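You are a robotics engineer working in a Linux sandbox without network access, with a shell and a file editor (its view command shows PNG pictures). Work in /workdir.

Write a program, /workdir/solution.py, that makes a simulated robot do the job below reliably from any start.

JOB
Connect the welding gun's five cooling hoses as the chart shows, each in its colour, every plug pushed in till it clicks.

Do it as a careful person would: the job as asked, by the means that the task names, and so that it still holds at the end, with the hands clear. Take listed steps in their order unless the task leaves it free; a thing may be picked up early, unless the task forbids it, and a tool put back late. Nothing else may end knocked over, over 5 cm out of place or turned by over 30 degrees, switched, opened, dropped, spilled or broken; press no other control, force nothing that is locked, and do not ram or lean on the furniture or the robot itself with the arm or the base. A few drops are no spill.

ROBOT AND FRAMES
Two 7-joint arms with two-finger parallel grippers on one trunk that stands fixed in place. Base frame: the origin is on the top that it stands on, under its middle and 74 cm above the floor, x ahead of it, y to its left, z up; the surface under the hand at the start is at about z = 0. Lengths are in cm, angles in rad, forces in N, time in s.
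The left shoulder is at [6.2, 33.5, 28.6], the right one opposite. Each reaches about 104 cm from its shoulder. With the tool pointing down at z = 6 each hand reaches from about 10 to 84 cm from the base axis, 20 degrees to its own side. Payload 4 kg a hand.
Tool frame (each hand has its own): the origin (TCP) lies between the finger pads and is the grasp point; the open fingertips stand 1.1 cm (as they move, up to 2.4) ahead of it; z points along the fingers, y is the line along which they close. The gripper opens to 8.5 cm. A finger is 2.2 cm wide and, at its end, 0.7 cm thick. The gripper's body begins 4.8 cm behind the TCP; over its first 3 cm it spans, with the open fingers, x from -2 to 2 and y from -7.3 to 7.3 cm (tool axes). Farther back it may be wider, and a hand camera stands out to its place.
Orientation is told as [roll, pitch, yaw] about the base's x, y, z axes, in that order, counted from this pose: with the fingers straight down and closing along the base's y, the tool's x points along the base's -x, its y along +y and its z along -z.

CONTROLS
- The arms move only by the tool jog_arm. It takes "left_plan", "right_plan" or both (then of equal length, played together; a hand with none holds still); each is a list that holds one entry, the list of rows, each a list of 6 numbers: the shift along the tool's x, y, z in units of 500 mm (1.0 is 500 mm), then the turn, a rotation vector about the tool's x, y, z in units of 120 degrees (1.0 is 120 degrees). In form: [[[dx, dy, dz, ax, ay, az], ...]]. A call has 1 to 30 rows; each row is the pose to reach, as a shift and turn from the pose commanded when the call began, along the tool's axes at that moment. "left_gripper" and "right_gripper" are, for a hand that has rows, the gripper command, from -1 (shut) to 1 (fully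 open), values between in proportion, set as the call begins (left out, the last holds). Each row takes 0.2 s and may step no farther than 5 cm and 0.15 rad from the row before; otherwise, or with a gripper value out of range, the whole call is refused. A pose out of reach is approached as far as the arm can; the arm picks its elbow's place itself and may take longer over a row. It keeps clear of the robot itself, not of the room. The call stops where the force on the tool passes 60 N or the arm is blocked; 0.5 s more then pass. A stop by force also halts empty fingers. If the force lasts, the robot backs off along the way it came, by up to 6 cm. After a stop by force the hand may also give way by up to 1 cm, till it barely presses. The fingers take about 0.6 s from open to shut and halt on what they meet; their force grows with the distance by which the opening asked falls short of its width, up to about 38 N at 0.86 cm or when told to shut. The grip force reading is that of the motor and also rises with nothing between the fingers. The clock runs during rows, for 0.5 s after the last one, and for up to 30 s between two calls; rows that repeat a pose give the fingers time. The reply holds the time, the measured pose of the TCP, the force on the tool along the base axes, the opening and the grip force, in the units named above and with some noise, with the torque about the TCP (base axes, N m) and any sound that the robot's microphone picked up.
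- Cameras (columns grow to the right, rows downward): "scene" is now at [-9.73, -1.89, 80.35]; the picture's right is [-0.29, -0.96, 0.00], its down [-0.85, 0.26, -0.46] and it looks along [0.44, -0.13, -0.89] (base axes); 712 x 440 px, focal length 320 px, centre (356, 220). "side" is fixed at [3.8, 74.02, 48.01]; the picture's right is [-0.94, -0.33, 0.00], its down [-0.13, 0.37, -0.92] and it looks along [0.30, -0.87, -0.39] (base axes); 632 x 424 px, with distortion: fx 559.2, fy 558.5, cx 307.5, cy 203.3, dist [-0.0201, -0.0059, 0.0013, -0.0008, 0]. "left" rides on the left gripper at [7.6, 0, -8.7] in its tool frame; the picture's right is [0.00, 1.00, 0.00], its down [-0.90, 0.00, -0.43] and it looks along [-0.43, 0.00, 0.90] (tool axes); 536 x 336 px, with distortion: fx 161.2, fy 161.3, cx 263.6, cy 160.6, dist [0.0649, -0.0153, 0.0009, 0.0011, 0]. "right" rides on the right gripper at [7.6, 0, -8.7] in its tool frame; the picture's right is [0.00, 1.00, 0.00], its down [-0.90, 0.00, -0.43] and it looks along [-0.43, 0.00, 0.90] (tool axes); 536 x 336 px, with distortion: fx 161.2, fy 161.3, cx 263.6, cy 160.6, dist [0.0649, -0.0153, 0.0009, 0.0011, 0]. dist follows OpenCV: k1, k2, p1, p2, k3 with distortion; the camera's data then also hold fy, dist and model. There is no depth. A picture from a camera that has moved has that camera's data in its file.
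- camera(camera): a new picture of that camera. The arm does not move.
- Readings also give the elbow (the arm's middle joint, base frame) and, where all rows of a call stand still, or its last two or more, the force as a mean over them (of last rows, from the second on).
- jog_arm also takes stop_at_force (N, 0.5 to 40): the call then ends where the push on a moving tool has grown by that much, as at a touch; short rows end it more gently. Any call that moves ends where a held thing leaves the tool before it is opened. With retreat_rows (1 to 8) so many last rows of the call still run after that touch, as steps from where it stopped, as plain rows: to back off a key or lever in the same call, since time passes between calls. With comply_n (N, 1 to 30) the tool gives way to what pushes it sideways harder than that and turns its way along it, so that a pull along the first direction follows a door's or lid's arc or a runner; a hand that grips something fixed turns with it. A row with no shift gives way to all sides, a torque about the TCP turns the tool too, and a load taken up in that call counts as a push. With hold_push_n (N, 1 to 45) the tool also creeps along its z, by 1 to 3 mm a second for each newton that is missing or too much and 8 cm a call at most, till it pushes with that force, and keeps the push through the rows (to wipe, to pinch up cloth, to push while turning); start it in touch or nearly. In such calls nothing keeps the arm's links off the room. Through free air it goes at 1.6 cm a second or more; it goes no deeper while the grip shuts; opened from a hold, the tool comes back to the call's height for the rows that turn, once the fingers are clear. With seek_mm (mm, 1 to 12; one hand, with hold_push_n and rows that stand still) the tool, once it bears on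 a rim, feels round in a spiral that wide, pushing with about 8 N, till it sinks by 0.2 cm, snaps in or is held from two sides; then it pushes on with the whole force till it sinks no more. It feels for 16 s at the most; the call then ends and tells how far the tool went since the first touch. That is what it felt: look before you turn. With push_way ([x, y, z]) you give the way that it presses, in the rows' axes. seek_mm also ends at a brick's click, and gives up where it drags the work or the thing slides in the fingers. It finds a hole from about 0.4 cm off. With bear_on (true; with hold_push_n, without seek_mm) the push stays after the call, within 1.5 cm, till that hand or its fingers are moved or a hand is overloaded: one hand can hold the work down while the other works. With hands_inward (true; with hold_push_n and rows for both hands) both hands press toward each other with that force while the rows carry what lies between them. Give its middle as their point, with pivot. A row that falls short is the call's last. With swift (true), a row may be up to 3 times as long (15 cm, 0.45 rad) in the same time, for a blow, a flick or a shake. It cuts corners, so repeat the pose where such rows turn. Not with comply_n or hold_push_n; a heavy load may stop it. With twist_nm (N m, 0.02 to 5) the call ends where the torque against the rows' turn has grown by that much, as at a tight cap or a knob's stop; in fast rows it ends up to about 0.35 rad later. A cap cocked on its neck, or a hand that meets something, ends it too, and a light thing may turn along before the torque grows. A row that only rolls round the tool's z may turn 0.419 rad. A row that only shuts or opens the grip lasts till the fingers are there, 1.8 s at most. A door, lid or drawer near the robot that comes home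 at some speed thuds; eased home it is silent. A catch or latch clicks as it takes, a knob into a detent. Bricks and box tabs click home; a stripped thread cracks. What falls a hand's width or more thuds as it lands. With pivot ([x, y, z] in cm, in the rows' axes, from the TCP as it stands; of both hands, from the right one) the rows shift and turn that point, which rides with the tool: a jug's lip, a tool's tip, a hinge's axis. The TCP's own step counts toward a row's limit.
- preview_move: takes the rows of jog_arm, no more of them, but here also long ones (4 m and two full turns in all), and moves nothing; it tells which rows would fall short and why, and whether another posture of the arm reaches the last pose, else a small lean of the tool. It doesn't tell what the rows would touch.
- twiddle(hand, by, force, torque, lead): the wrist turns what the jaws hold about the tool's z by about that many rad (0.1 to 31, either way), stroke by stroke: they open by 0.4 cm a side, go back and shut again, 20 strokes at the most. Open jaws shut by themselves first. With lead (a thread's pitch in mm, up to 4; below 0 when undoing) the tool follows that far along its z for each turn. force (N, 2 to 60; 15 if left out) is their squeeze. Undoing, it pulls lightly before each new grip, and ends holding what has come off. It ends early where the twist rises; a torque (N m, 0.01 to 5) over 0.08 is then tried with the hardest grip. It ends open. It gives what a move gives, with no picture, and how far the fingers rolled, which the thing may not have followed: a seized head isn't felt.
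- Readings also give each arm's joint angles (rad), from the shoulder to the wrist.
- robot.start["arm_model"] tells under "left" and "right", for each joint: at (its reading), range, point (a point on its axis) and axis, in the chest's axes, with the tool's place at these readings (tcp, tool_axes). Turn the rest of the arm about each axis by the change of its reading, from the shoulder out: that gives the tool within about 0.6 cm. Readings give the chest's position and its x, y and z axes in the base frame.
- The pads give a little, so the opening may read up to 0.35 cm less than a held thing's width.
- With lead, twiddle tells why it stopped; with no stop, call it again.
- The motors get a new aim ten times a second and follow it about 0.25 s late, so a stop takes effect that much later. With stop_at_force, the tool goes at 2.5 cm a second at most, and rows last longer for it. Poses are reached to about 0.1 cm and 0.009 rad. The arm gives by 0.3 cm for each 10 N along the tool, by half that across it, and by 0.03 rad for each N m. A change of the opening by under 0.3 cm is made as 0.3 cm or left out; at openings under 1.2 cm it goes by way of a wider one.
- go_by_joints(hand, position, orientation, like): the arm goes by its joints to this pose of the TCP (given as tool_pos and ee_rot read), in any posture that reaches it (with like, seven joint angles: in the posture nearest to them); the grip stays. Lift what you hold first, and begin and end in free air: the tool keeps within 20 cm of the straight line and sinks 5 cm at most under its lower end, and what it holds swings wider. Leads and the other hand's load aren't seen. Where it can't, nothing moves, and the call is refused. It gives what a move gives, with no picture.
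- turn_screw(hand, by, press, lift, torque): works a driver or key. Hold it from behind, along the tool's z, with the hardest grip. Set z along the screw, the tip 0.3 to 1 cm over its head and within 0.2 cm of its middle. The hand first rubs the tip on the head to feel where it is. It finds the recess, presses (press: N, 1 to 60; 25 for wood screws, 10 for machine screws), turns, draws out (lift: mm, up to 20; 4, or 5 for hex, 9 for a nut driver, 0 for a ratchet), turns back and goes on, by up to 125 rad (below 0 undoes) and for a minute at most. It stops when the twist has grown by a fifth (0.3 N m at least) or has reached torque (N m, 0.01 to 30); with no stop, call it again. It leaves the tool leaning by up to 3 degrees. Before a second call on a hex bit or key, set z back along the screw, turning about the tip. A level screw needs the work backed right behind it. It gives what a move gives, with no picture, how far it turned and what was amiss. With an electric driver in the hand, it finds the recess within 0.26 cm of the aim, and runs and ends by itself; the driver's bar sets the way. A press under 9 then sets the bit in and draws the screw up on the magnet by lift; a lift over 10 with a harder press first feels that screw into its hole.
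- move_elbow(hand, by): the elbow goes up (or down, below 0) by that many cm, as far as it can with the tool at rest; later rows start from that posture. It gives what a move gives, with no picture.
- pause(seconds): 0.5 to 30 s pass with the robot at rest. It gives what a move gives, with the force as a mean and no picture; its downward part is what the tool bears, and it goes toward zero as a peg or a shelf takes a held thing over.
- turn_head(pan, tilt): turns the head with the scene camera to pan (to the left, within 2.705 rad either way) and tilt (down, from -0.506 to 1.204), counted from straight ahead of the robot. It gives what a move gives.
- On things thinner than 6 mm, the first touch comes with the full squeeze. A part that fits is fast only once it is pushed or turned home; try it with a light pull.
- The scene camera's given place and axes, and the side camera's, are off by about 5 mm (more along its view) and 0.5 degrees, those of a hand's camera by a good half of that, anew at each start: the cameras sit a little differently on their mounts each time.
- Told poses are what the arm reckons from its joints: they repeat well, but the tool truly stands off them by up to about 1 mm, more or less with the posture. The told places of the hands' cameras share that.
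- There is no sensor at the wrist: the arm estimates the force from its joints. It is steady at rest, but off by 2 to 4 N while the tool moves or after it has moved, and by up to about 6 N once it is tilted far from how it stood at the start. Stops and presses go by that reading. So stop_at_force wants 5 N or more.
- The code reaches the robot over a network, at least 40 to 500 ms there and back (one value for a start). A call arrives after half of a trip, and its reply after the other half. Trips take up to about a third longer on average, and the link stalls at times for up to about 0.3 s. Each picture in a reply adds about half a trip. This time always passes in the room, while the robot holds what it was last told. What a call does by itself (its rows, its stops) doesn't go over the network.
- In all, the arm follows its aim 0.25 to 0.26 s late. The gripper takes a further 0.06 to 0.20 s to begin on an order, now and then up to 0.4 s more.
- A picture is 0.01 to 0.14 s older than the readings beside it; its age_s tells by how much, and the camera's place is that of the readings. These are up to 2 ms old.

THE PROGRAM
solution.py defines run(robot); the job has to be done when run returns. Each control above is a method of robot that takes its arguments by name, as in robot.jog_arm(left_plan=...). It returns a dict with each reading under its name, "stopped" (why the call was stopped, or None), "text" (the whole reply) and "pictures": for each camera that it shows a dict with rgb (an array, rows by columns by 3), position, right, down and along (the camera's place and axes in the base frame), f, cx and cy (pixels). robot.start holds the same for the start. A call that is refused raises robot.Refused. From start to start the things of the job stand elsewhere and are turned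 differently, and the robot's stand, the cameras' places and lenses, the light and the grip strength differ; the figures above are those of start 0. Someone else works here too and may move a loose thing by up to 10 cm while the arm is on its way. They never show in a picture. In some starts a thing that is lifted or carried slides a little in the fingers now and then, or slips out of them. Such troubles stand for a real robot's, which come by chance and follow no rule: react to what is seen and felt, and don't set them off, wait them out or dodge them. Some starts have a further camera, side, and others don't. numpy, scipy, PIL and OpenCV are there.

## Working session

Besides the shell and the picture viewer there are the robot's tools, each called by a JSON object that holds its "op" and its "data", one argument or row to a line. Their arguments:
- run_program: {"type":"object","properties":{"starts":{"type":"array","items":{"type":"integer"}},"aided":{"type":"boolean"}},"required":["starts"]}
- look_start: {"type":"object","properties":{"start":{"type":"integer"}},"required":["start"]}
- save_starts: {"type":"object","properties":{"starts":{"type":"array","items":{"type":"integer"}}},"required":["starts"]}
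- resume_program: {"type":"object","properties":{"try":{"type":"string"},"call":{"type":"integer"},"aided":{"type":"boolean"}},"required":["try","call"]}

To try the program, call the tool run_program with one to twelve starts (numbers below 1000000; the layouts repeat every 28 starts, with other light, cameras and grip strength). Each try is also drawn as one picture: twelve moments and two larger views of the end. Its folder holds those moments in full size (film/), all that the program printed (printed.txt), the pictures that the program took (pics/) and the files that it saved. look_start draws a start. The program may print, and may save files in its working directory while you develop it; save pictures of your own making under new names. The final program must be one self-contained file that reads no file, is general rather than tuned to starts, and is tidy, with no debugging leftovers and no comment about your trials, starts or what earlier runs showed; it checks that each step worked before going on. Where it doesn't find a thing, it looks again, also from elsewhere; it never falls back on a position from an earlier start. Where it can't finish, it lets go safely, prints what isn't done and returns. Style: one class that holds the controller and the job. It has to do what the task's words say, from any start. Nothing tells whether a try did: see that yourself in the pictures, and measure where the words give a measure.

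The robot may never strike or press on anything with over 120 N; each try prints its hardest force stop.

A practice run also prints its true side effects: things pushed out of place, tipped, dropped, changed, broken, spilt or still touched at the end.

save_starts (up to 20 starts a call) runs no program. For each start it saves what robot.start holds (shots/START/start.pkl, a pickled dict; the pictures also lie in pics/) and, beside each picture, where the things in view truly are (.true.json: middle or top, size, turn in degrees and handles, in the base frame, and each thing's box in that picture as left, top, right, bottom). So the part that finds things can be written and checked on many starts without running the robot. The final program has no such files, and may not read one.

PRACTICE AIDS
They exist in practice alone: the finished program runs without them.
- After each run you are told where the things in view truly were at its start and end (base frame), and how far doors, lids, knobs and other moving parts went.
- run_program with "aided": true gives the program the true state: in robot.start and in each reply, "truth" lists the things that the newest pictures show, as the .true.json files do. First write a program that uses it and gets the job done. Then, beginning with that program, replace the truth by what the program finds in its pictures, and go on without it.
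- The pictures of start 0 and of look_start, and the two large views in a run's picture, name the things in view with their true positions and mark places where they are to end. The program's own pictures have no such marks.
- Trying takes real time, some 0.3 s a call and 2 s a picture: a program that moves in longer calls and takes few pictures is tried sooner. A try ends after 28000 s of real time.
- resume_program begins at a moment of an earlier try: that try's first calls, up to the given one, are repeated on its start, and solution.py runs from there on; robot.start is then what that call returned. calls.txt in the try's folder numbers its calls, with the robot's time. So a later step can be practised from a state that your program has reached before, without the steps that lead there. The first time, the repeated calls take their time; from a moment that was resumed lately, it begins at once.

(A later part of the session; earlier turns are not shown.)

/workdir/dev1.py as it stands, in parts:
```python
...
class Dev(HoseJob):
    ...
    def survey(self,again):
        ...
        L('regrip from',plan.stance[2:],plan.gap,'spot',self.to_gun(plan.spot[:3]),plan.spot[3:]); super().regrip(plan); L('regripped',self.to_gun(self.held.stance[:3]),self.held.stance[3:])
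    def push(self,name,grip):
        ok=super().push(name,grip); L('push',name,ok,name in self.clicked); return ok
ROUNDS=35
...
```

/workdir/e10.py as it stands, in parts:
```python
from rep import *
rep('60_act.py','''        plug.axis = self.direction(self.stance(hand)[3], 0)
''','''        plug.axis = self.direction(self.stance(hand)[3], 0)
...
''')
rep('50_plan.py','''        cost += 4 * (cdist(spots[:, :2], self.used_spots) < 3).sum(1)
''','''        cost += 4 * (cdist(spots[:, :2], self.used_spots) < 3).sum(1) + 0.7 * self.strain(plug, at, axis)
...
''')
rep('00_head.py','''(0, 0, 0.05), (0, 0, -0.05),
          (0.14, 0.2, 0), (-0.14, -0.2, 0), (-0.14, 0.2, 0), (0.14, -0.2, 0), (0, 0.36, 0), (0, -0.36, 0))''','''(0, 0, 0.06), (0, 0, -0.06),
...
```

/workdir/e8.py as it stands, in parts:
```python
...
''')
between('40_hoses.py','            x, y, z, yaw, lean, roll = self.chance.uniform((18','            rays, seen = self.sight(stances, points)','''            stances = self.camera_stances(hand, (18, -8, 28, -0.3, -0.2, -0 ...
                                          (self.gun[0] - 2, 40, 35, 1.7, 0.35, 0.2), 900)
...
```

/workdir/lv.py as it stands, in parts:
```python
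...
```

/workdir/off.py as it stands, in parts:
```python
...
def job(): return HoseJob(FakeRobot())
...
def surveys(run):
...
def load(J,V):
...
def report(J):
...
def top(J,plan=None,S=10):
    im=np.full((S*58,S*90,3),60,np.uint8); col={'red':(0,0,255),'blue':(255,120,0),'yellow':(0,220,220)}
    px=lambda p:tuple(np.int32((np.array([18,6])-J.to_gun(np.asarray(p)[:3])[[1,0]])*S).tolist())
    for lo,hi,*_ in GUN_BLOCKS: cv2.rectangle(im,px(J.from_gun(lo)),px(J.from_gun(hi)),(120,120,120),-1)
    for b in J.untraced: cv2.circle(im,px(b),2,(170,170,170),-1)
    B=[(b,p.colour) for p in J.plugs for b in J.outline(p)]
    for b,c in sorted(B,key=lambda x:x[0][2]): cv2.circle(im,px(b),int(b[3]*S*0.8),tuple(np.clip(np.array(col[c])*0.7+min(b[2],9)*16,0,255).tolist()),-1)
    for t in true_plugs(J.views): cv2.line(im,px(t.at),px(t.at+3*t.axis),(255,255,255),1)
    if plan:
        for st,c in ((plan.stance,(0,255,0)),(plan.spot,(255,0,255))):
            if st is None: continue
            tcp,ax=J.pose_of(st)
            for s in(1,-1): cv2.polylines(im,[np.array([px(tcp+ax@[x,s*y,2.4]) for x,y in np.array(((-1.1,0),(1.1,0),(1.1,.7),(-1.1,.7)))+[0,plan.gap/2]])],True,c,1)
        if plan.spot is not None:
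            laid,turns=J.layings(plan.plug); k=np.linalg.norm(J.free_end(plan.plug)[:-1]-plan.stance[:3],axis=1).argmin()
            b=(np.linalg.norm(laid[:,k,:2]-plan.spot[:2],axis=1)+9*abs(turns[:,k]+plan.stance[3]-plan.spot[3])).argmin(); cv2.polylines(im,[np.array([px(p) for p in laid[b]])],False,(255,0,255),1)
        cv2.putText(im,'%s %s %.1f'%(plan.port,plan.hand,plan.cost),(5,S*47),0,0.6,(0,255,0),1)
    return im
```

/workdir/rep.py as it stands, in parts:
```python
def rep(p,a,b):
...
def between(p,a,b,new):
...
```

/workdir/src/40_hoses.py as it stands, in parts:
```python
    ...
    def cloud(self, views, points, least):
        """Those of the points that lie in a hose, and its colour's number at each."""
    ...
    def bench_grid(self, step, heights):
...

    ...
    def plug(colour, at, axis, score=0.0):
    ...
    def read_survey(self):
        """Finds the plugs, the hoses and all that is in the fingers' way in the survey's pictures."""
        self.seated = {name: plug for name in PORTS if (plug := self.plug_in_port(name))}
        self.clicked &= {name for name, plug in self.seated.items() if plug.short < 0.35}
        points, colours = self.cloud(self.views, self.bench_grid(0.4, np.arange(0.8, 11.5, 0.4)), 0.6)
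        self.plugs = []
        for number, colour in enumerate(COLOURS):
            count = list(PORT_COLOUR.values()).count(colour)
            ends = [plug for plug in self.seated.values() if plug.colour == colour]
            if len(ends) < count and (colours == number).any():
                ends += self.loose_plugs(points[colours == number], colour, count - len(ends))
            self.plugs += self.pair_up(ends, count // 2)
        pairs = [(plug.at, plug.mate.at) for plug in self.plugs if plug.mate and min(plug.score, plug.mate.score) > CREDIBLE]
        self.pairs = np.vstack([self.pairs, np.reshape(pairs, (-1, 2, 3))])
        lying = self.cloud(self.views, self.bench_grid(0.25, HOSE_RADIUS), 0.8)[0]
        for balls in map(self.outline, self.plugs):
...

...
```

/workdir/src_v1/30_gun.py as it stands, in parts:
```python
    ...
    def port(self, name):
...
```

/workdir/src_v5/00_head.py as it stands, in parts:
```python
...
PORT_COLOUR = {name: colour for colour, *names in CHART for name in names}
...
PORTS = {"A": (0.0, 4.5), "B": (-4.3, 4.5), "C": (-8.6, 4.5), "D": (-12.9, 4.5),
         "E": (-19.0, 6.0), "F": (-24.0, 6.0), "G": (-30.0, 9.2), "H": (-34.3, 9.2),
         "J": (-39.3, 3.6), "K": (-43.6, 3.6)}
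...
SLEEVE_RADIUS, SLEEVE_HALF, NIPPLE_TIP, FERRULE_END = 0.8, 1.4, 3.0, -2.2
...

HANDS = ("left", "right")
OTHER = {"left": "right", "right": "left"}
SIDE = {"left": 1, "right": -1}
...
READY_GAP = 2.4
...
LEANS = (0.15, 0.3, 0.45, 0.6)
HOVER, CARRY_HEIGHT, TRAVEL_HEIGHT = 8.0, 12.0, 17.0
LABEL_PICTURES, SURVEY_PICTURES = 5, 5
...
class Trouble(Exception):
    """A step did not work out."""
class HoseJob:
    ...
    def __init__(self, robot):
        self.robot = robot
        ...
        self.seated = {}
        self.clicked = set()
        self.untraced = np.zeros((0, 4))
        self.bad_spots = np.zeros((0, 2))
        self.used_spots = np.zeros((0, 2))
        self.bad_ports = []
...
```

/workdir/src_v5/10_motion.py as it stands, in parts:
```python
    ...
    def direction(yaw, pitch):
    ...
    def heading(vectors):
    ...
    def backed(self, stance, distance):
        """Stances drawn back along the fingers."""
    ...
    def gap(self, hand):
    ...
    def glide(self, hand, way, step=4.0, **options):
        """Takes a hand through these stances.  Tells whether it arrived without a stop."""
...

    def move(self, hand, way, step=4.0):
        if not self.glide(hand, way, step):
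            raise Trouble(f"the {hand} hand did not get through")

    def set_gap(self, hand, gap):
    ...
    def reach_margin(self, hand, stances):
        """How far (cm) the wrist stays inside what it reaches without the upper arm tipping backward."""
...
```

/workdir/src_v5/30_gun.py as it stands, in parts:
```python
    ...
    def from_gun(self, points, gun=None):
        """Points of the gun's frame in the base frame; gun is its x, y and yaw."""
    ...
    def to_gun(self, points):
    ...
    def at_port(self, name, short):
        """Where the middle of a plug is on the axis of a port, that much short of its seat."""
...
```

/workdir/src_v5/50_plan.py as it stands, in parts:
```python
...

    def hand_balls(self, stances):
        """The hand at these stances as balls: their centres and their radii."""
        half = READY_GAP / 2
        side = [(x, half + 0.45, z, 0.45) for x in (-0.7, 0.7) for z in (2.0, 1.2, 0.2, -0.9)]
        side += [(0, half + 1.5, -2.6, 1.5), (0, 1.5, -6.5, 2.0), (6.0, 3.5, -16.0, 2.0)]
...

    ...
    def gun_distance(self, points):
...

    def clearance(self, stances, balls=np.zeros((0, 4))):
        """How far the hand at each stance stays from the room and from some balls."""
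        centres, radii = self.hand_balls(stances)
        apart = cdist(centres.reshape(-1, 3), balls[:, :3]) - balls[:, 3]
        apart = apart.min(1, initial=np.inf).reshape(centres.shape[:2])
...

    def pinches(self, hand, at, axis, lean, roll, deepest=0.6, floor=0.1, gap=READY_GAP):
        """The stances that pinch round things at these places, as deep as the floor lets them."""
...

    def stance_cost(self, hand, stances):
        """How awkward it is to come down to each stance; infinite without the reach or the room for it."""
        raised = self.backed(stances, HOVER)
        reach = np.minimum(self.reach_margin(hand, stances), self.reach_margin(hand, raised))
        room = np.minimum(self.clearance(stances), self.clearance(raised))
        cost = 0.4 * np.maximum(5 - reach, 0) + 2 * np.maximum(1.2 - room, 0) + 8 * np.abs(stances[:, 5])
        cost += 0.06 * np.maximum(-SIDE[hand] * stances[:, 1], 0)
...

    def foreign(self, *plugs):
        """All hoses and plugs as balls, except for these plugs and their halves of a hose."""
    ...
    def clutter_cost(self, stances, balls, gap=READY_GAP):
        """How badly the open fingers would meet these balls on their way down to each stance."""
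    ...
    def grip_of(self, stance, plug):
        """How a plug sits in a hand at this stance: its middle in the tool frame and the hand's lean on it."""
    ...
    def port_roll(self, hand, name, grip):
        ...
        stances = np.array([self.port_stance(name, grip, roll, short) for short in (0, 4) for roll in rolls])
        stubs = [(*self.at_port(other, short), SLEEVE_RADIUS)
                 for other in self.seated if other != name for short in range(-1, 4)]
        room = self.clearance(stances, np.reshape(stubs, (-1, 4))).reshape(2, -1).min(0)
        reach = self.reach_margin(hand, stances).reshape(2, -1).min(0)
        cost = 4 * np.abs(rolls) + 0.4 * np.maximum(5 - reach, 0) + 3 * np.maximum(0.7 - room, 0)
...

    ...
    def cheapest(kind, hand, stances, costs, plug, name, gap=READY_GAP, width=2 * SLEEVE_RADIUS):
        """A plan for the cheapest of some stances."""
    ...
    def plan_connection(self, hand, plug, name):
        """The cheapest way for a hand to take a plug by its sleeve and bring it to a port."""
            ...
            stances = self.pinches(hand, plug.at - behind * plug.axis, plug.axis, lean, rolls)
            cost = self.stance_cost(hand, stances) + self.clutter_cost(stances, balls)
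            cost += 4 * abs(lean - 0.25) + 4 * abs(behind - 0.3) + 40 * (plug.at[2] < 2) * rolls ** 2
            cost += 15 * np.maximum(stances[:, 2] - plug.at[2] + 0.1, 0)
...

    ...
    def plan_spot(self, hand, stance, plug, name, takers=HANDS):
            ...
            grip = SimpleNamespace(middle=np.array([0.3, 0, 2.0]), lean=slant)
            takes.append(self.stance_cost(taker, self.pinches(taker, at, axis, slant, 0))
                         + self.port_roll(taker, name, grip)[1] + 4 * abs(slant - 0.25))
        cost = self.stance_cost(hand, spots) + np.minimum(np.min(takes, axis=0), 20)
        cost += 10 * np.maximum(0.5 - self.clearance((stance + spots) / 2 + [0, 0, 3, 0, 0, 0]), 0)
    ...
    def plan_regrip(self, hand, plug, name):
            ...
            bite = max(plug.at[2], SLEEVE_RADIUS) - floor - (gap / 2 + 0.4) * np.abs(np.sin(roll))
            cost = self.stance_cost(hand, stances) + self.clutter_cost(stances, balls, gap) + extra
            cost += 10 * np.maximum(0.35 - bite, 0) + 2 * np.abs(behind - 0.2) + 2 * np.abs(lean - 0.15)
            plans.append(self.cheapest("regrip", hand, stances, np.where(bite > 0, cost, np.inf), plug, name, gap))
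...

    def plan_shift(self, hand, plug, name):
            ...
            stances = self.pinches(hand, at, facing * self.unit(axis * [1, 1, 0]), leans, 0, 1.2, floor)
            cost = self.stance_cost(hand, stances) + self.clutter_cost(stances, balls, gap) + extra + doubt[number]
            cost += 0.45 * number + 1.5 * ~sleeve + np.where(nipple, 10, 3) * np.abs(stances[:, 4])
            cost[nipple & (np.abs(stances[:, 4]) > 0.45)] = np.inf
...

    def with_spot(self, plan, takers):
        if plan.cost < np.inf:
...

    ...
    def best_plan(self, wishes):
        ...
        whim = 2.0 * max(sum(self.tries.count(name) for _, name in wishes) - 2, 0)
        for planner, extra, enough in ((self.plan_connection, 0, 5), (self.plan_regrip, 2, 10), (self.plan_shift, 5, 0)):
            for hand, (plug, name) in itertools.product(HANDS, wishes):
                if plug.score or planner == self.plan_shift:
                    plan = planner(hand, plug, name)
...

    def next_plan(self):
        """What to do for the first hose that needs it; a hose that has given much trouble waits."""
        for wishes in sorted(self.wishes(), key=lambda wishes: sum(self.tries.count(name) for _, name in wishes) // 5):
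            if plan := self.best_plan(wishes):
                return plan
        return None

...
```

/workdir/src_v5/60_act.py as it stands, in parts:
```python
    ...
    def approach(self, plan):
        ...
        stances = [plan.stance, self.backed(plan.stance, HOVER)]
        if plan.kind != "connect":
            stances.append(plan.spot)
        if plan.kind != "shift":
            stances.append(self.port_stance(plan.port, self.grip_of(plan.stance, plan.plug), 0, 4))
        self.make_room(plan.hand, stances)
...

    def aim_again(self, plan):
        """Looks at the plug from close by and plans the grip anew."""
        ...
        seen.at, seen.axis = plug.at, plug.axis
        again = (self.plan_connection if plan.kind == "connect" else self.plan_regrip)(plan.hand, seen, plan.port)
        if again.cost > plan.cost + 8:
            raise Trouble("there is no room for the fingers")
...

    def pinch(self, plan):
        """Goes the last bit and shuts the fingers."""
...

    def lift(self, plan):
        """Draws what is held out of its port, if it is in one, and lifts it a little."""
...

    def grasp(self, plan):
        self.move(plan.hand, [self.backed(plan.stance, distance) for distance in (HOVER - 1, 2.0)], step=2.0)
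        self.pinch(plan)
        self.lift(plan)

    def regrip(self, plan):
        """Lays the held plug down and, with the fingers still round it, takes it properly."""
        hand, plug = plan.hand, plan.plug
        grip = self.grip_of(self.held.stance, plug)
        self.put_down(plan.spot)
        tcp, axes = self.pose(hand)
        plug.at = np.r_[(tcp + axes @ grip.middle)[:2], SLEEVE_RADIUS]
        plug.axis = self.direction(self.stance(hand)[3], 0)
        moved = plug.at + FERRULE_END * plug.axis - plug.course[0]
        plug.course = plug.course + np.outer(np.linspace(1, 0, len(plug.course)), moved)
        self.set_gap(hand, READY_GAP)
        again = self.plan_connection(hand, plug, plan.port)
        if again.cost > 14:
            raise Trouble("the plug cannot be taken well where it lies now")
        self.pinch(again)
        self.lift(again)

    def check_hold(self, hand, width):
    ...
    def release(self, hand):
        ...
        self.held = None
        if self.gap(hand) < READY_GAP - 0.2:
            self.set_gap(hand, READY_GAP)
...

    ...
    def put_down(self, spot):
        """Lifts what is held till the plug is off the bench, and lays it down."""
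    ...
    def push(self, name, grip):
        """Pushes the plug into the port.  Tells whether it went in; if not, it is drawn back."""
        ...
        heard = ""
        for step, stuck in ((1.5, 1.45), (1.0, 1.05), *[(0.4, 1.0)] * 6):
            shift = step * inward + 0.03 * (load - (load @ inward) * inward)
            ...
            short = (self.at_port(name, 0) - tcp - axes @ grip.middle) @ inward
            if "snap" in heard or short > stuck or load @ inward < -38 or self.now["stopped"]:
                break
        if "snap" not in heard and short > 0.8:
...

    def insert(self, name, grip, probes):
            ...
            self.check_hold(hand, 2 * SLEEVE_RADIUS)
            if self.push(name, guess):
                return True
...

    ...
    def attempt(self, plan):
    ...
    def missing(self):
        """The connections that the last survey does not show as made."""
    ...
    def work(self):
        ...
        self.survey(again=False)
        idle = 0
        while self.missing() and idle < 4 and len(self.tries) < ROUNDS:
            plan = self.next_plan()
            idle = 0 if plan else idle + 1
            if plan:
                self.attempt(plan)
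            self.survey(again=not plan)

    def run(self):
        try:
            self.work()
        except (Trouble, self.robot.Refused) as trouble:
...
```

```bash
cd /workdir && cat > e1.py <<'E'
from rep import *
rep('50_plan.py','''    def hand_balls(self, stances):
        """The hand at these stances as balls: their centres and their radii."""
        half = READY_GAP / 2
''','''    def hand_balls(self, stances, gap=READY_GAP):
        """The hand at these stances as balls: their centres and their radii."""
        half = gap / 2
''')
rep('50_plan.py','''    def clearance(self, stances, balls=np.zeros((0, 4))):
        """How far the hand at each stance stays from the room and from some balls."""
        centres, radii = self.hand_balls(stances)
''','''    def stubs(self, but):
        """The plugs that stick out of all ports but this one, as balls."""
        return np.reshape([(*self.at_port(name, short), SLEEVE_RADIUS)
                           for name in self.seated if name != but for short in range(-1, 4)], (-1, 4))

    def clearance(self, stances, balls=np.zeros((0, 4)), gap=READY_GAP):
        """How far the hand at each stance stays from the room and from some balls."""
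        centres, radii = self.hand_balls(stances, gap)
''')
rep('50_plan.py','''    def stance_cost(self, hand, stances):
        """How awkward it is to come down to each stance; infinite without the reach or the room for it."""
''','''    def stance_cost(self, hand, stances, plug, gap=READY_GAP):
        """How awkward it is to come down to each stance for a plug; infinite without the reach or the room."""
''')
rep('50_plan.py','''        room = np.minimum(self.clearance(stances), self.clearance(raised))
''','''        room = np.min([self.clearance(self.backed(stances, distance), self.stubs(plug.port), gap)
                       for distance in (0, HOVER / 2, HOVER)], axis=0)
''')
rep('50_plan.py','''        stubs = [(*self.at_port(other, short), SLEEVE_RADIUS)
                 for other in self.seated if other != name for short in range(-1, 4)]
        room = self.clearance(stances, np.reshape(stubs, (-1, 4))).reshape(2, -1).min(0)
''','''        room = self.clearance(stances, self.stubs(name)).reshape(2, -1).min(0)
''')
rep('50_plan.py','cost = self.stance_cost(hand, stances) + self.clutter_cost(stances, balls)\n','cost = self.stance_cost(hand, stances, plug) + self.clutter_cost(stances, balls)\n')
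rep('50_plan.py','self.pinches(taker, at, axis, slant, 0))','self.pinches(taker, at, axis, slant, 0), plug)')
rep('50_plan.py','cost = self.stance_cost(hand, spots) +','cost = self.stance_cost(hand, spots, plug) +')
rep('50_plan.py','''            cost = self.stance_cost(hand, stances) + self.clutter_cost(stances, balls, gap) + extra
''','''            cost = self.stance_cost(hand, stances, plug) + self.clutter_cost(stances, balls, gap) + extra
''')
rep('50_plan.py','''            cost = self.stance_cost(hand, stances) + self.clutter_cost(stances, balls, gap) + extra + doubt[number]
            cost += 0.45 * number +''','''            cost = self.stance_cost(hand, stances, plug) + self.clutter_cost(stances, balls, gap) + extra
            cost += doubt[number] + 0.45 * number +''')
rep('50_plan.py','''    def with_spot(self''','''    def plan_sweep(self, hand, plug, name):
        """The cheapest way for the shut fingers to reach behind a plug's nipple and sweep it off the gun's foot."""
        facing, tilt, aside, depth = np.reshape(np.meshgrid((1, -1), (0.5, 0.65, 0.8), (1.3, 1.1), (0.6, 0.3)), (4, -1))
        side = np.sign(self.heading(plug.axis) - self.gun[2])
        behind = self.heading(plug.axis) - side * np.pi / 2
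        at = plug.at + (NIPPLE_TIP - 0.2) * plug.axis + aside[:, None] * self.direction(behind, tilt)
        stances = self.pinches(hand, at, np.outer(facing, plug.axis * [1, 1, 0]), 0, -side * facing * tilt, depth, gap=0)
        spots = stances * [1, 1, 0, 1, 1, 0.75] + np.r_[-SWEEP * self.direction(behind, 0)[:2], 0.7, 0, 0, 0]
        cost = self.stance_cost(hand, stances, plug, 0) + 0.2 * self.stance_cost(hand, spots, plug, 0)
        cost += self.clutter_cost(stances, self.foreign(plug), 0) + 7 * (1.3 - aside) + 5 * (0.6 - depth)
        plan = self.cheapest("sweep", hand, stances, cost, plug, name, 0)
        plan.spot = spots[cost.argmin()]
        if plug.at[2] > 1.3 or self.gun_distance(plug.at) > 3.5 or np.cos(behind - self.gun[2]) < 0.7:
            plan.cost = np.inf
        return plan

    def plan_press(self):
        """A plan to push home a plug that has clicked but has been tugged at since, or None."""
        plans = [self.plan_connection(hand, plug, name) for name, plug in self.seated.items() for hand in HANDS
                 if plug.short > min(self.first_short[name] + 0.1, 0.17) and self.presses.count(name) < 2]
        return min((plan for plan in plans if plan.cost < 20), key=lambda plan: plan.cost, default=None)

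    def with_spot(self''')
rep('50_plan.py','''        for planner, extra, enough in ((self.plan_connection, 0, 5), (self.plan_regrip, 2, 10), (self.plan_shift, 5, 0)):
''','''        for planner, extra, enough in ((self.plan_connection, 0, 5), (self.plan_regrip, 2, 10),
                                       (self.plan_sweep, 3, 0), (self.plan_shift, 5, 0)):
''')
rep('50_plan.py','''        """What to do for the first hose that needs it; a hose that has given much trouble waits."""
''','''        """What to do for the first hose that needs it; a hose that has given much trouble waits."""
        if not self.missing():
            return self.plan_press()
''')
rep('00_head.py','HOVER, CARRY_HEIGHT, TRAVEL_HEIGHT = 8.0, 12.0, 17.0','HOVER, CARRY_HEIGHT, TRAVEL_HEIGHT, SWEEP = 8.0, 12.0, 17.0, 4.7')
rep('00_head.py','''
HANDS = (''','''# Strokes that push a plug in: their length, and how far short of its seat it must be after them to count as stuck.
ENTERING, SEATING = ((1.5, 1.45), (1.0, 1.05)), ((0.4, 1.0),) * 6

HANDS = (''')
rep('00_head.py','''        self.clicked = set()
''','''        self.clicked = set()
        self.first_short = {}
        self.presses = []
''')
rep('40_hoses.py','''        points, colours = self.cloud(self.views, self.bench_grid(0.4''','''        self.first_short = {name: self.first_short.get(name, self.seated[name].short) for name in self.clicked}
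        points, colours = self.cloud(self.views, self.bench_grid(0.4''')
rep('60_act.py','''        if plan.kind != "shift":
            stances.append(self.port''','''        if plan.kind in ("connect", "regrip"):
            stances.append(self.port''')
rep('60_act.py','''        again = (self.plan_connection if plan.kind == "connect" else self.plan_regrip)(plan.hand, seen, plan.port)
''','''        planners = {"connect": self.plan_connection, "regrip": self.plan_regrip, "sweep": self.plan_sweep}
        again = planners[plan.kind](plan.hand, seen, plan.port)
''')
between('60_act.py','    def pinch(self','    def lift(self','''    def come_down(self, plan):
        """Brings the fingers to the planned stance, feeling for anything in their way."""
        hand, stance = plan.hand, plan.stance
        if np.linalg.norm(self.stance(hand)[:3] - stance[:3]) > 4:
            self.move(hand, [self.backed(stance, HOVER - 1), self.backed(stance, 2.0)], step=2.0, stop_at_force=15)
        self.glide(hand, [stance], step=0.7, stop_at_force=8)
        if np.linalg.norm(self.stance(hand)[:3] - stance[:3]) > 0.35:
            raise Trouble("something is in the way of the fingers")

    def pinch(self, plan):
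        self.come_down(plan)
        stance = self.stance(plan.hand)
        self.set_gap(plan.hand, 0)
        self.check_hold(plan.hand, plan.width)
        self.held = SimpleNamespace(hand=plan.hand, stance=stance, plug=plan.plug, port=plan.port)

''')
between('60_act.py','    def grasp(self','    def regrip(self','''    def grasp(self, plan):
        self.pinch(plan)
        self.lift(plan)

    def sweep(self, plan):
        """Draws a plug over the bench with the side of the shut fingers."""
        self.come_down(plan)
        low = plan.stance + (plan.spot - plan.stance) * [0.25, 0.25, 1, 0, 0, 0.25]
        self.move(plan.hand, [low, plan.spot], step=0.7, stop_at_force=15)

    def press(self, plan):
        """Pushes a plug that is in its port against its seat."""
        self.presses.append(plan.port)
        self.pinch(plan)
        grip, self.held.seated = self.grip_of(self.held.stance, plan.plug), True
        self.push(plan.port, grip, SEATING)

''')
rep('10_motion.py','''    def move(self, hand, way, step=4.0):
        if not self.glide(hand, way, step):''','''    def move(self, hand, way, step=4.0, **options):
        if not self.glide(hand, way, step, **options):''')
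rep('60_act.py','if self.gap(hand) < READY_GAP - 0.2:','if 0.15 < self.gap(hand) < READY_GAP - 0.2:')
E
python e1.py; grep -n 'def push' -A28 src/60_act.py | head -5; grep -n 'held' src/*.py | cut -c1-170
```

```text
162:    def push(self, name, grip):
163-        """Pushes the plug into the port.  Tells whether it went in; if not, it is drawn back."""
164-        hand = self.held.hand
165-        inward = self.direction(self.gun[2], 0)
166-        rest, straight = self.force(hand), self.pose(hand)[1]
src/00_head.py:113:        self.held = None
src/50_plan.py:130:        held = plug.mate.course[-2::-1] if plug.mate and plug.mate.port else np.zeros((0, 3))
src/50_plan.py:131:        return np.vstack([plug.at + (NIPPLE_TIP - 0.3) * plug.axis, plug.at, plug.course, held])
src/50_plan.py:148:        held = cdist(points, [stance[:3]]).argmin()
src/50_plan.py:151:        lean = stance[4] - (held < 3) * np.arcsin(plug.axis[2]) * np.cos(stance[3] - self.heading(plug.axis))
src/50_plan.py:153:        offset = Rotation.from_rotvec(np.outer(turns[:, held], [0, 0, 1])).apply(stance[:3] - points[held])
src/50_plan.py:154:        spots[:, :3], spots[:, 3] = laid[:, held] + offset, stance[3] + turns[:, held]
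src/50_plan.py:304:        """The best stance for the other hand to look down at a held plug from the side, or None."""
src/60_act.py:45:        self.held = SimpleNamespace(hand=plan.hand, stance=stance, plug=plan.plug, port=plan.port)
src/60_act.py:48:        """Draws what is held out of its port, if it is in one, and lifts it a little."""
src/60_act.py:52:            self.move(hand, [self.held.stance - np.r_[2.5 * plug.axis, 0, 0, 0]], step=0.4)
src/60_act.py:70:        grip, self.held.seated = self.grip_of(self.held.stance, plan.plug), True
src/60_act.py:74:        """Lays the held plug down and, with the fingers still round it, takes it properly."""
src/60_act.py:76:        grip = self.grip_of(self.held.stance, plug)
src/60_act.py:100:        self.held = None
src/60_act.py:108:        """Takes the held plug to a stance, over the loose hoses and round the front of the loops."""
src/60_act.py:109:        hand, plug = self.held.hand, self.held.plug
src/60_act.py:125:        """Lifts what is held till the plug is off the bench, and lays it down."""
src/60_act.py:126:        hand = self.held.hand
src/60_act.py:128:        lift = min(3 + 0.45 * np.linalg.norm(self.held.stance[:3] - self.held.plug.at), 9)
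src/60_act.py:129:        way = [np.r_[here[:2], max(here[2], self.held.stance[2] + lift), here[3:]]]
src/60_act.py:134:        self.held = None
src/60_act.py:138:        hand, colour = self.held.hand, self.held.plug.colour
src/60_act.py:164:        hand = self.held.hand
src/60_act.py:190:        hand = self.held.hand
src/60_act.py:209:        """Brings the held plug to its port and pushes it in."""
src/60_act.py:210:        grip = self.grip_of(self.held.stance, self.held.plug)
src/60_act.py:226:            if self.held and self.gap(hand) > 0.4:
src/60_act.py:227:                spot = self.plan_spot(hand, self.held.stance, self.held.plug, self.held.port)[0]
src/60_act.py:252:            if not self.held:
src/60_act.py:279:            if self.held:
src/60_act.py:280:                self.let_go(self.held.hand)
```

```bash
cd /workdir && cat > e2.py <<'E'
from rep import *
between('60_act.py','    def pinch(self','    def sweep(self','''    def pinch(self, plan):
        """Shuts the fingers on what they are to take.  Tells their stance."""
        self.come_down(plan)
        stance = self.stance(plan.hand)
        self.set_gap(plan.hand, 0)
        self.check_hold(plan.hand, plan.width)
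        return stance

    def grasp(self, plan):
        """Takes a plug or a hose, draws it out of its port if it is in one, and lifts it a little."""
        hand, plug, stance = plan.hand, plan.plug, self.pinch(plan)
        if plug.port:
            self.clicked.discard(plug.port)
            self.move(hand, [stance - np.r_[2.5 * plug.axis, 0, 0, 0]], step=0.4)
        self.held = SimpleNamespace(hand=hand, stance=stance, plug=plug, port=plan.port)
        self.move(hand, [self.backed(self.stance(hand), 2.5)], step=1.3)
        self.check_hold(hand, plan.width)

''')
rep('60_act.py','''        self.pinch(plan)
        grip, self.held.seated = self.grip_of(self.held.stance, plan.plug), True
        self.push(plan.port, grip, SEATING)
''','''        self.push(plan.hand, plan.port, self.grip_of(self.pinch(plan), plan.plug), SEATING)
''')
rep('60_act.py','''        self.pinch(again)
        self.lift(again)
''','''        self.grasp(again)
''')
rep('60_act.py','''    def push(self, name, grip):
        """Pushes the plug into the port.  Tells whether it went in; if not, it is drawn back."""
        hand = self.held.hand
''','''    def push(self, hand, name, grip, strokes):
        """Pushes the plug into the port.  Tells whether it went in; if not, it is drawn back."""
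''')
rep('60_act.py','in ((1.5, 1.45), (1.0, 1.05), *[(0.4, 1.0)] * 6):','in strokes:')
rep('60_act.py','''            if "snap" in heard or short > stuck or load @ inward < -38 or self.now["stopped"]:
''','''            enough = 20 if "snap" in heard or name in self.clicked else 38
            if short > stuck or -load @ inward > enough or self.now["stopped"]:
''')
rep('60_act.py','self.push(name, guess)','self.push(hand, name, guess, ENTERING + SEATING)')
rep('60_act.py','''                self.put_down(plan.spot)
            else:
                plan = self.aim_again(plan)
''','''                self.put_down(plan.spot)
            elif plan.kind == "sweep":
                self.sweep(self.aim_again(plan))
            elif plan.kind == "connect" and plan.plug.port == plan.port and plan.port in self.clicked:
                self.press(plan)
            else:
                plan = self.aim_again(plan)
''')
between('60_act.py','        idle = 0\n','    def run(self','''        idle = 0
        while idle < 4 and len(self.tries) < ROUNDS:
            plan = self.next_plan()
            if plan:
                self.attempt(plan)
            elif not self.missing():
                return
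            idle = 0 if plan else idle + 1
            self.survey(again=not plan)

''')
rep('50_plan.py','''        plans = [self.plan_connection(hand, plug, name) for name, plug in self.seated.items() for hand in HANDS
                 if plug.short > min(self.first_short[name] + 0.1, 0.17) and self.presses.count(name) < 2]
        return min((plan for plan in plans if plan.cost < 20), key=lambda plan: plan.cost, default=None)
''','''        plans = [self.plan_connection(hand, plug, name) for name, plug in self.seated.items() for hand in HANDS
                 if plug.short > min(self.first_short[name] + 0.1, 0.17) and self.presses.count(name) < 2]
        for plan in plans:
            plan.kind = "press"
        return min((plan for plan in plans if plan.cost < 20), key=lambda plan: plan.cost, default=None)
''')
rep('60_act.py','''elif plan.kind == "connect" and plan.plug.port == plan.port and plan.port in self.clicked:''','''elif plan.kind == "press":''')
rep('60_act.py','''        if plan.kind != "connect":
            stances.append(plan.spot)''','''        if plan.spot is not None:
            stances.append(plan.spot)''')
E
python e2.py; python - <<'E'
s=open('/workdir/dev1.py').read()
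s=s.replace("""    def push(self,name,grip):
        ok=super().push(name,grip);""","""    def push(self,hand,name,grip,strokes):
        ok=super().push(hand,name,grip,strokes);""")
open('/workdir/dev1.py','w').write(s)
s=open('/workdir/t_rep.py').read()
E
cat > t_plan.py <<'E'
from off import *
for a in sys.argv[1:]:
    run,only=a.split(':'); S=surveys(run)
    for k in only.split(','):
        V=S['survey'+k]; J=job(); load(J,V); print(run,k,report(J))
        for p in J.plugs:
            if not p.port and J.gun_distance(p.at)<3.6:
                for h in HANDS:
                    n=[n for n in PORTS if PORT_COLOUR[n]==p.colour and n not in J.seated][0]
                    P=[f(h,p,n) for f in (J.plan_connection,J.plan_regrip,J.plan_sweep,J.plan_shift)]
                    print('  ',p.colour,J.to_gun(p.at),h,[round(float(q.cost),1) for q in P],J.to_gun(P[2].stance[:3]),P[2].stance[3:],J.to_gun(P[2].spot[:3]),P[2].spot[3:])
        plan=J.next_plan(); print('  ->',plan and (plan.kind,plan.port,plan.hand,plan.cost))
E
python t_plan.py 016_start66:0,4 016_start68:0 016_start69:0 016_start67:0 016_start57:0 014_start36:0
```

```text
016_start66 0 r0.95 r0.95 r0.94 r0.93 b0.94 b0.94 b0.93 b0.92 y0.92 y0.84
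   yellow [-1.62 -3.16  0.89] left [inf, inf, 14.7, inf] [-0.38 -0.36  1.41] [-1.58  0.    0.65] [-5.08 -0.34  0.7 ] [-1.58  0.    0.49]
   yellow [-1.62 -3.16  0.89] right [inf, inf, 10.4, inf] [-0.38 -0.36  1.41] [ 1.57  0.   -0.65] [-5.08 -0.34  0.7 ] [ 1.57  0.   -0.49]
   yellow [ -1.61 -37.28   0.99] left [inf, inf, inf, inf] [ -0.17 -40.04   0.67] [-1.56  0.    0.5 ] [ -4.87 -40.07   0.7 ] [-1.56  0.    0.38]
   yellow [ -1.61 -37.28   0.99] right [inf, inf, inf, inf] [ -0.17 -40.04   0.67] [-1.56  0.    0.5 ] [ -4.87 -40.07   0.7 ] [-1.56  0.    0.38]
  -> ('sweep', 'F', 'right', np.float64(10.39709881736468))
016_start66 4 B K r0.95 r0.94 D J b0.95 b0.93 y0.83 y0.71
   yellow [-1.63 -3.01  0.88] left [inf, inf, 14.5, inf] [-0.43 -0.2   1.4 ] [-1.56  0.    0.65] [-5.13 -0.24  0.7 ] [-1.56  0.    0.49]
   yellow [-1.63 -3.01  0.88] right [inf, 17.4, 10.4, inf] [-0.43 -0.2   1.4 ] [ 1.58  0.   -0.65] [-5.13 -0.24  0.7 ] [ 1.58  0.   -0.49]
   yellow [ -1.62 -37.21   1.14] left [inf, inf, inf, inf] [ -0.19 -39.97   0.77] [-1.57  0.    0.5 ] [ -4.89 -39.98   0.7 ] [-1.57  0.    0.38]
   yellow [ -1.62 -37.21   1.14] right [inf, inf, inf, inf] [ -0.19 -39.97   0.77] [-1.57  0.    0.5 ] [ -4.89 -39.98   0.7 ] [-1.57  0.    0.38]
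  -> ('sweep', 'F', 'right', np.float64(10.385820843303412))
016_start68 0 r0.96 r0.94 r0.93 r0.92 b0.94 b0.94 b0.92 b0.91 y0.95 y0.84
   yellow [-2.22 -1.71  0.85] left [inf, inf, inf, inf] [-0.81  1.09  0.97] [ 1.58  0.   -0.5 ] [-5.51  1.07  0.7 ] [ 1.58  0.   -0.38]
   yellow [-2.22 -1.71  0.85] right [inf, 10.7, 7.2, inf] [-0.81  1.09  0.97] [ 1.58  0.   -0.5 ] [-5.51  1.07  0.7 ] [ 1.58  0.   -0.38]
   yellow [ -1.81 -35.78   0.91] left [inf, 14.9, inf, inf] [ -0.34 -38.55   0.82] [-1.56  0.    0.5 ] [ -5.03 -38.63   0.7 ] [-1.56  0.    0.38]
   yellow [ -1.81 -35.78   0.91] right [inf, inf, inf, inf] [ -0.34 -38.55   0.82] [-1.56  0.    0.5 ] [ -5.03 -38.63   0.7 ] [-1.56  0.    0.38]
  -> ('sweep', 'F', 'right', np.float64(7.247336899010528))
016_start69 0 r0.95 r0.91 r0.91!pair r0.54!4.1[-26.2  -2.5   1.1]!pair b0.95 b0.94 b0.94 b0.94 y0.93 y0.83 !MISS r[-2.3  2.4  0.8]
   yellow [ -1.91 -16.82   0.97] left [inf, 15.0, 10.0, inf] [ -0.43 -14.06   1.24] [-1.6   0.    0.65] [ -5.13 -13.92   0.7 ] [-1.6   0.    0.49]
   yellow [ -1.91 -16.82   0.97] right [inf, 11.5, 9.8, inf] [ -0.43 -14.06   1.24] [ 1.54  0.   -0.65] [ -5.13 -13.92   0.7 ] [ 1.54  0.   -0.49]
  -> ('sweep', 'F', 'right', np.float64(9.796578924857046))
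016_start67 0 r0.94 r0.94 r0.94 r0.93 b0.95 b0.94 b0.93 b0.91 y0.94 y0.89
   yellow [-1.55  5.14  0.76] left [inf, 6.3, 10.3, 4.8] [-0.32  8.03  0.82] [ 1.64  0.   -0.5 ] [-5.    7.71  0.7 ] [ 1.64  0.   -0.38]
   yellow [-1.55  5.14  0.76] right [inf, 6.8, 5.8, 5.7] [-0.32  8.03  0.82] [ 1.64  0.   -0.5 ] [-5.    7.71  0.7 ] [ 1.64  0.   -0.38]
   yellow [ -1.85 -28.77   0.82] left [inf, 14.1, inf, inf] [ -0.71 -31.7    0.98] [-1.67  0.    0.5 ] [ -5.38 -31.23   0.7 ] [-1.67  0.    0.38]
   yellow [ -1.85 -28.77   0.82] right [inf, 17.9, inf, inf] [ -0.71 -31.7    0.98] [-1.67  0.    0.5 ] [ -5.38 -31.23   0.7 ] [-1.67  0.    0.38]
  -> ('regrip', 'F', 'left', np.float64(6.29320627205242))
016_start57 0 r0.96 r0.96 r0.81 r0.72 b0.95 b0.95 b0.92 b0.89 y0.96 y0.88
   yellow [ -2.11 -37.99   0.9 ] left [inf, 13.1, 11.8, inf] [ -0.46 -40.65   1.08] [-1.48  0.    0.65] [ -5.14 -41.08   0.7 ] [-1.48  0.    0.49]
   yellow [ -2.11 -37.99   0.9 ] right [inf, 11.8, inf, inf] [ -0.43 -40.65   0.86] [-1.48  0.    0.5 ] [ -5.11 -41.07   0.7 ] [-1.48  0.    0.38]
  -> ('connect', 'F', 'right', np.float64(4.749304472868621))
014_start36 0 r0.96 r0.96 r0.94 r0.94 b0.97 b0.95 b0.93 b0.56 y0.94 y0.83
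   red [-3.25  3.94  0.98] left [inf, 3.1, 5.7, 1.9] [-2.01  6.82  0.87] [-1.51  0.    0.5 ] [-6.7   6.51  0.7 ] [-1.51  0.    0.38]
   red [-3.25  3.94  0.98] right [inf, 2.3, 6.3, 1.7] [-2.01  6.82  0.87] [ 1.64  0.   -0.5 ] [-6.7   6.51  0.7 ] [ 1.64  0.   -0.38]
   blue [-1.84 -8.34  1.01] left [inf, 45.8, 10.9, inf] [-0.41 -5.66  1.25] [-1.65  0.    0.65] [-5.1 -5.3  0.7] [-1.65  0.    0.49]
   blue [-1.84 -8.34  1.01] right [inf, 39.7, 13.6, inf] [-0.41 -5.66  1.25] [ 1.49  0.   -0.65] [-5.1 -5.3  0.7] [ 1.49  0.   -0.49]
   yellow [ -0.07 -38.48   0.91] left [inf, inf, inf, inf] [  1.28 -41.31   0.89] [-1.6  0.   0.5] [ -3.41 -41.19   0.7 ] [-1.6   0.    0.38]
   yellow [ -0.07 -38.48   0.91] right [inf, inf, inf, inf] [  1.28 -41.31   0.89] [-1.6  0.   0.5] [ -3.41 -41.19   0.7 ] [-1.6   0.    0.38]
  -> ('shift', 'F', 'right', np.float64(11.72804613436052))
```

```bash
cd /workdir && cat > t_x.py <<'E'
from off import *
J=job()
for gun in ([38.5,8.5,0],[38.5,-6.5,0],[43.5,8.5,0],[48.5,-6.5,0],[48.5,18.5,0]):
  J.gun=np.array(gun)
  for x in (-1.7,-1.4):
    for ys,sg in (((2,-3,-8,-13,-18,-23),1),((-22,-27,-32,-37,-42,-47,-51),-1)):
        row=[]
        for y in ys:
            p=J.plug('yellow',J.from_gun([x,y,0.8]),np.array([0,sg,0.]),1)
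            row.append('%d:%.0f/%.0f'%(y,*[J.plan_sweep(h,p,'F').cost for h in HANDS]))
        print(gun,x,*row)
J.gun=np.array([38.5,8.5,0]); p=J.plug('yellow',J.from_gun([-1.7,-37,0.8]),np.array([0,-1,0.]),1)
def sc(hand,st,plug,gap):
    for s in st[::4]: print(hand,s,J.reach_margin(hand,s).round(1),J.reach_margin(hand,J.backed(s,8)).round(1),J.clearance(s,gap=0),J.clearance(J.backed(s,4),gap=0),J.clearance(J.backed(s,8),gap=0))
    return np.zeros(len(st))
J.stance_cost=sc
for h in HANDS: J.plan_sweep(h,p,'F')
E
python t_x.py
```

```text
[38.5, 8.5, 0] -1.7 2:inf/9 -3:13/9 -8:11/10 -13:10/10 -18:9/12 -23:9/inf
[38.5, 8.5, 0] -1.7 -22:9/inf -27:inf/inf -32:inf/inf -37:inf/inf -42:inf/inf -47:inf/inf -51:inf/inf
[38.5, 8.5, 0] -1.4 2:inf/10 -3:16/12 -8:13/12 -13:13/13 -18:12/15 -23:12/inf
[38.5, 8.5, 0] -1.4 -22:12/inf -27:inf/inf -32:inf/inf -37:inf/inf -42:inf/inf -47:inf/inf -51:inf/inf
[38.5, -6.5, 0] -1.7 2:9/10 -3:9/12 -8:9/inf -13:9/inf -18:inf/inf -23:inf/inf
[38.5, -6.5, 0] -1.7 -22:inf/inf -27:inf/inf -32:inf/inf -37:inf/inf -42:inf/inf -47:inf/13 -51:inf/8
[38.5, -6.5, 0] -1.4 2:11/11 -3:12/15 -8:12/inf -13:12/inf -18:inf/inf -23:inf/inf
[38.5, -6.5, 0] -1.4 -22:inf/inf -27:inf/inf -32:inf/inf -37:inf/inf -42:inf/inf -47:inf/inf -51:inf/8
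[43.5, 8.5, 0] -1.7 2:13/9 -3:13/9 -8:11/10 -13:10/10 -18:9/12 -23:9/inf
[43.5, 8.5, 0] -1.7 -22:9/inf -27:inf/inf -32:inf/inf -37:inf/inf -42:inf/inf -47:inf/inf -51:inf/inf
[43.5, 8.5, 0] -1.4 2:inf/10 -3:15/12 -8:14/13 -13:13/13 -18:12/15 -23:12/inf
[43.5, 8.5, 0] -1.4 -22:12/inf -27:inf/inf -32:inf/inf -37:inf/inf -42:inf/inf -47:inf/inf -51:inf/inf
[48.5, -6.5, 0] -1.7 2:9/9 -3:9/11 -8:9/13 -13:9/inf -18:9/inf -23:10/inf
[48.5, -6.5, 0] -1.7 -22:11/inf -27:inf/inf -32:inf/inf -37:inf/inf -42:inf/13 -47:inf/11 -51:inf/7
[48.5, -6.5, 0] -1.4 2:11/12 -3:12/14 -8:12/16 -13:12/inf -18:12/inf -23:12/inf
[48.5, -6.5, 0] -1.4 -22:13/inf -27:inf/inf -32:inf/inf -37:inf/inf -42:inf/inf -47:inf/14 -51:inf/8
[48.5, 18.5, 0] -1.7 2:inf/9 -3:inf/9 -8:14/9 -13:12/9 -18:11/10 -23:10/10
[48.5, 18.5, 0] -1.7 -22:10/11 -27:9/13 -32:9/inf -37:9/inf -42:10/inf -47:11/inf -51:inf/inf
[48.5, 18.5, 0] -1.4 2:inf/10 -3:inf/12 -8:17/12 -13:14/12 -18:13/13 -23:13/13
[48.5, 18.5, 0] -1.4 -22:12/14 -27:12/16 -32:12/inf -37:12/inf -42:12/inf -47:12/inf -51:inf/inf
left [ 38.23 -31.3    0.9   -1.57   0.     0.5 ] 5.2 5.5 [-0.05] [0.3] [-1.62]
left [ 38.23 -31.3    0.9    1.57   0.    -0.5 ] -3.0 -3.8 [-0.05] [0.3] [-1.62]
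left [ 38.2  -31.3    1.11  -1.57   0.     0.65] 6.1 6.6 [-2.02] [-4.44] [-6.86]
left [ 38.2  -31.3    1.11   1.57   0.    -0.65] -3.9 -5.0 [-2.02] [-4.44] [-6.86]
left [ 38.14 -31.3    1.31  -1.57   0.     0.8 ] 6.6 7.2 [-4.58] [-7.37] [-10.16]
left [ 38.14 -31.3    1.31   1.57   0.    -0.8 ] -4.8 -6.1 [-4.58] [-7.37] [-10.16]
left [ 33.53 -31.3    0.7   -1.57   0.     0.38] 5.4 5.2 [1.3] [-0.17] [-1.64]
left [ 33.53 -31.3    0.7    1.57   0.    -0.38] -3.2 -3.8 [1.3] [-0.17] [-1.64]
left [ 33.5  -31.3    0.7   -1.57   0.     0.49] 6.2 6.2 [-2.15] [-4.02] [-5.89]
left [ 33.5  -31.3    0.7    1.57   0.    -0.49] -4.0 -4.8 [-2.15] [-4.02] [-5.89]
left [ 33.44 -31.3    0.7   -1.57   0.     0.6 ] 6.7 6.8 [-5.42] [-7.68] [-9.94]
left [ 33.44 -31.3    0.7    1.57   0.    -0.6 ] -4.7 -5.7 [-5.42] [-7.68] [-9.94]
right [ 38.23 -31.3    0.9   -1.57   0.     0.5 ] -9.4 -10.5 [-0.05] [0.3] [-1.62]
right [ 38.23 -31.3    0.9    1.57   0.    -0.5 ] -9.4 -10.5 [-0.05] [0.3] [-1.62]
right [ 38.2  -31.3    1.11  -1.57   0.     0.65] -13.6 -16.5 [-2.02] [-4.44] [-6.86]
right [ 38.2  -31.3    1.11   1.57   0.    -0.65] -13.6 -16.5 [-2.02] [-4.44] [-6.86]
right [ 38.14 -31.3    1.31  -1.57   0.     0.8 ] -16.4 -22.1 [-4.58] [-7.37] [-10.16]
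right [ 38.14 -31.3    1.31   1.57   0.    -0.8 ] -16.4 -22.1 [-4.58] [-7.37] [-10.16]
right [ 33.53 -31.3    0.7   -1.57   0.     0.38] -10.0 -9.3 [1.3] [-0.17] [-1.64]
right [ 33.53 -31.3    0.7    1.57   0.    -0.38] -10.0 -9.3 [1.3] [-0.17] [-1.64]
right [ 33.5  -31.3    0.7   -1.57   0.     0.49] -13.6 -13.6 [-2.15] [-4.02] [-5.89]
right [ 33.5  -31.3    0.7    1.57   0.    -0.49] -13.6 -13.6 [-2.15] [-4.02] [-5.89]
right [ 33.44 -31.3    0.7   -1.57   0.     0.6 ] -16.9 -17.9 [-5.42] [-7.68] [-9.94]
right [ 33.44 -31.3    0.7    1.57   0.    -0.6 ] -16.9 -17.9 [-5.42] [-7.68] [-9.94]
```

```bash
cd /workdir && cat src/*.py dev1.py > solution.py && python -c "import ast;ast.parse(open('solution.py').read())"
```

```text
(no output)
```

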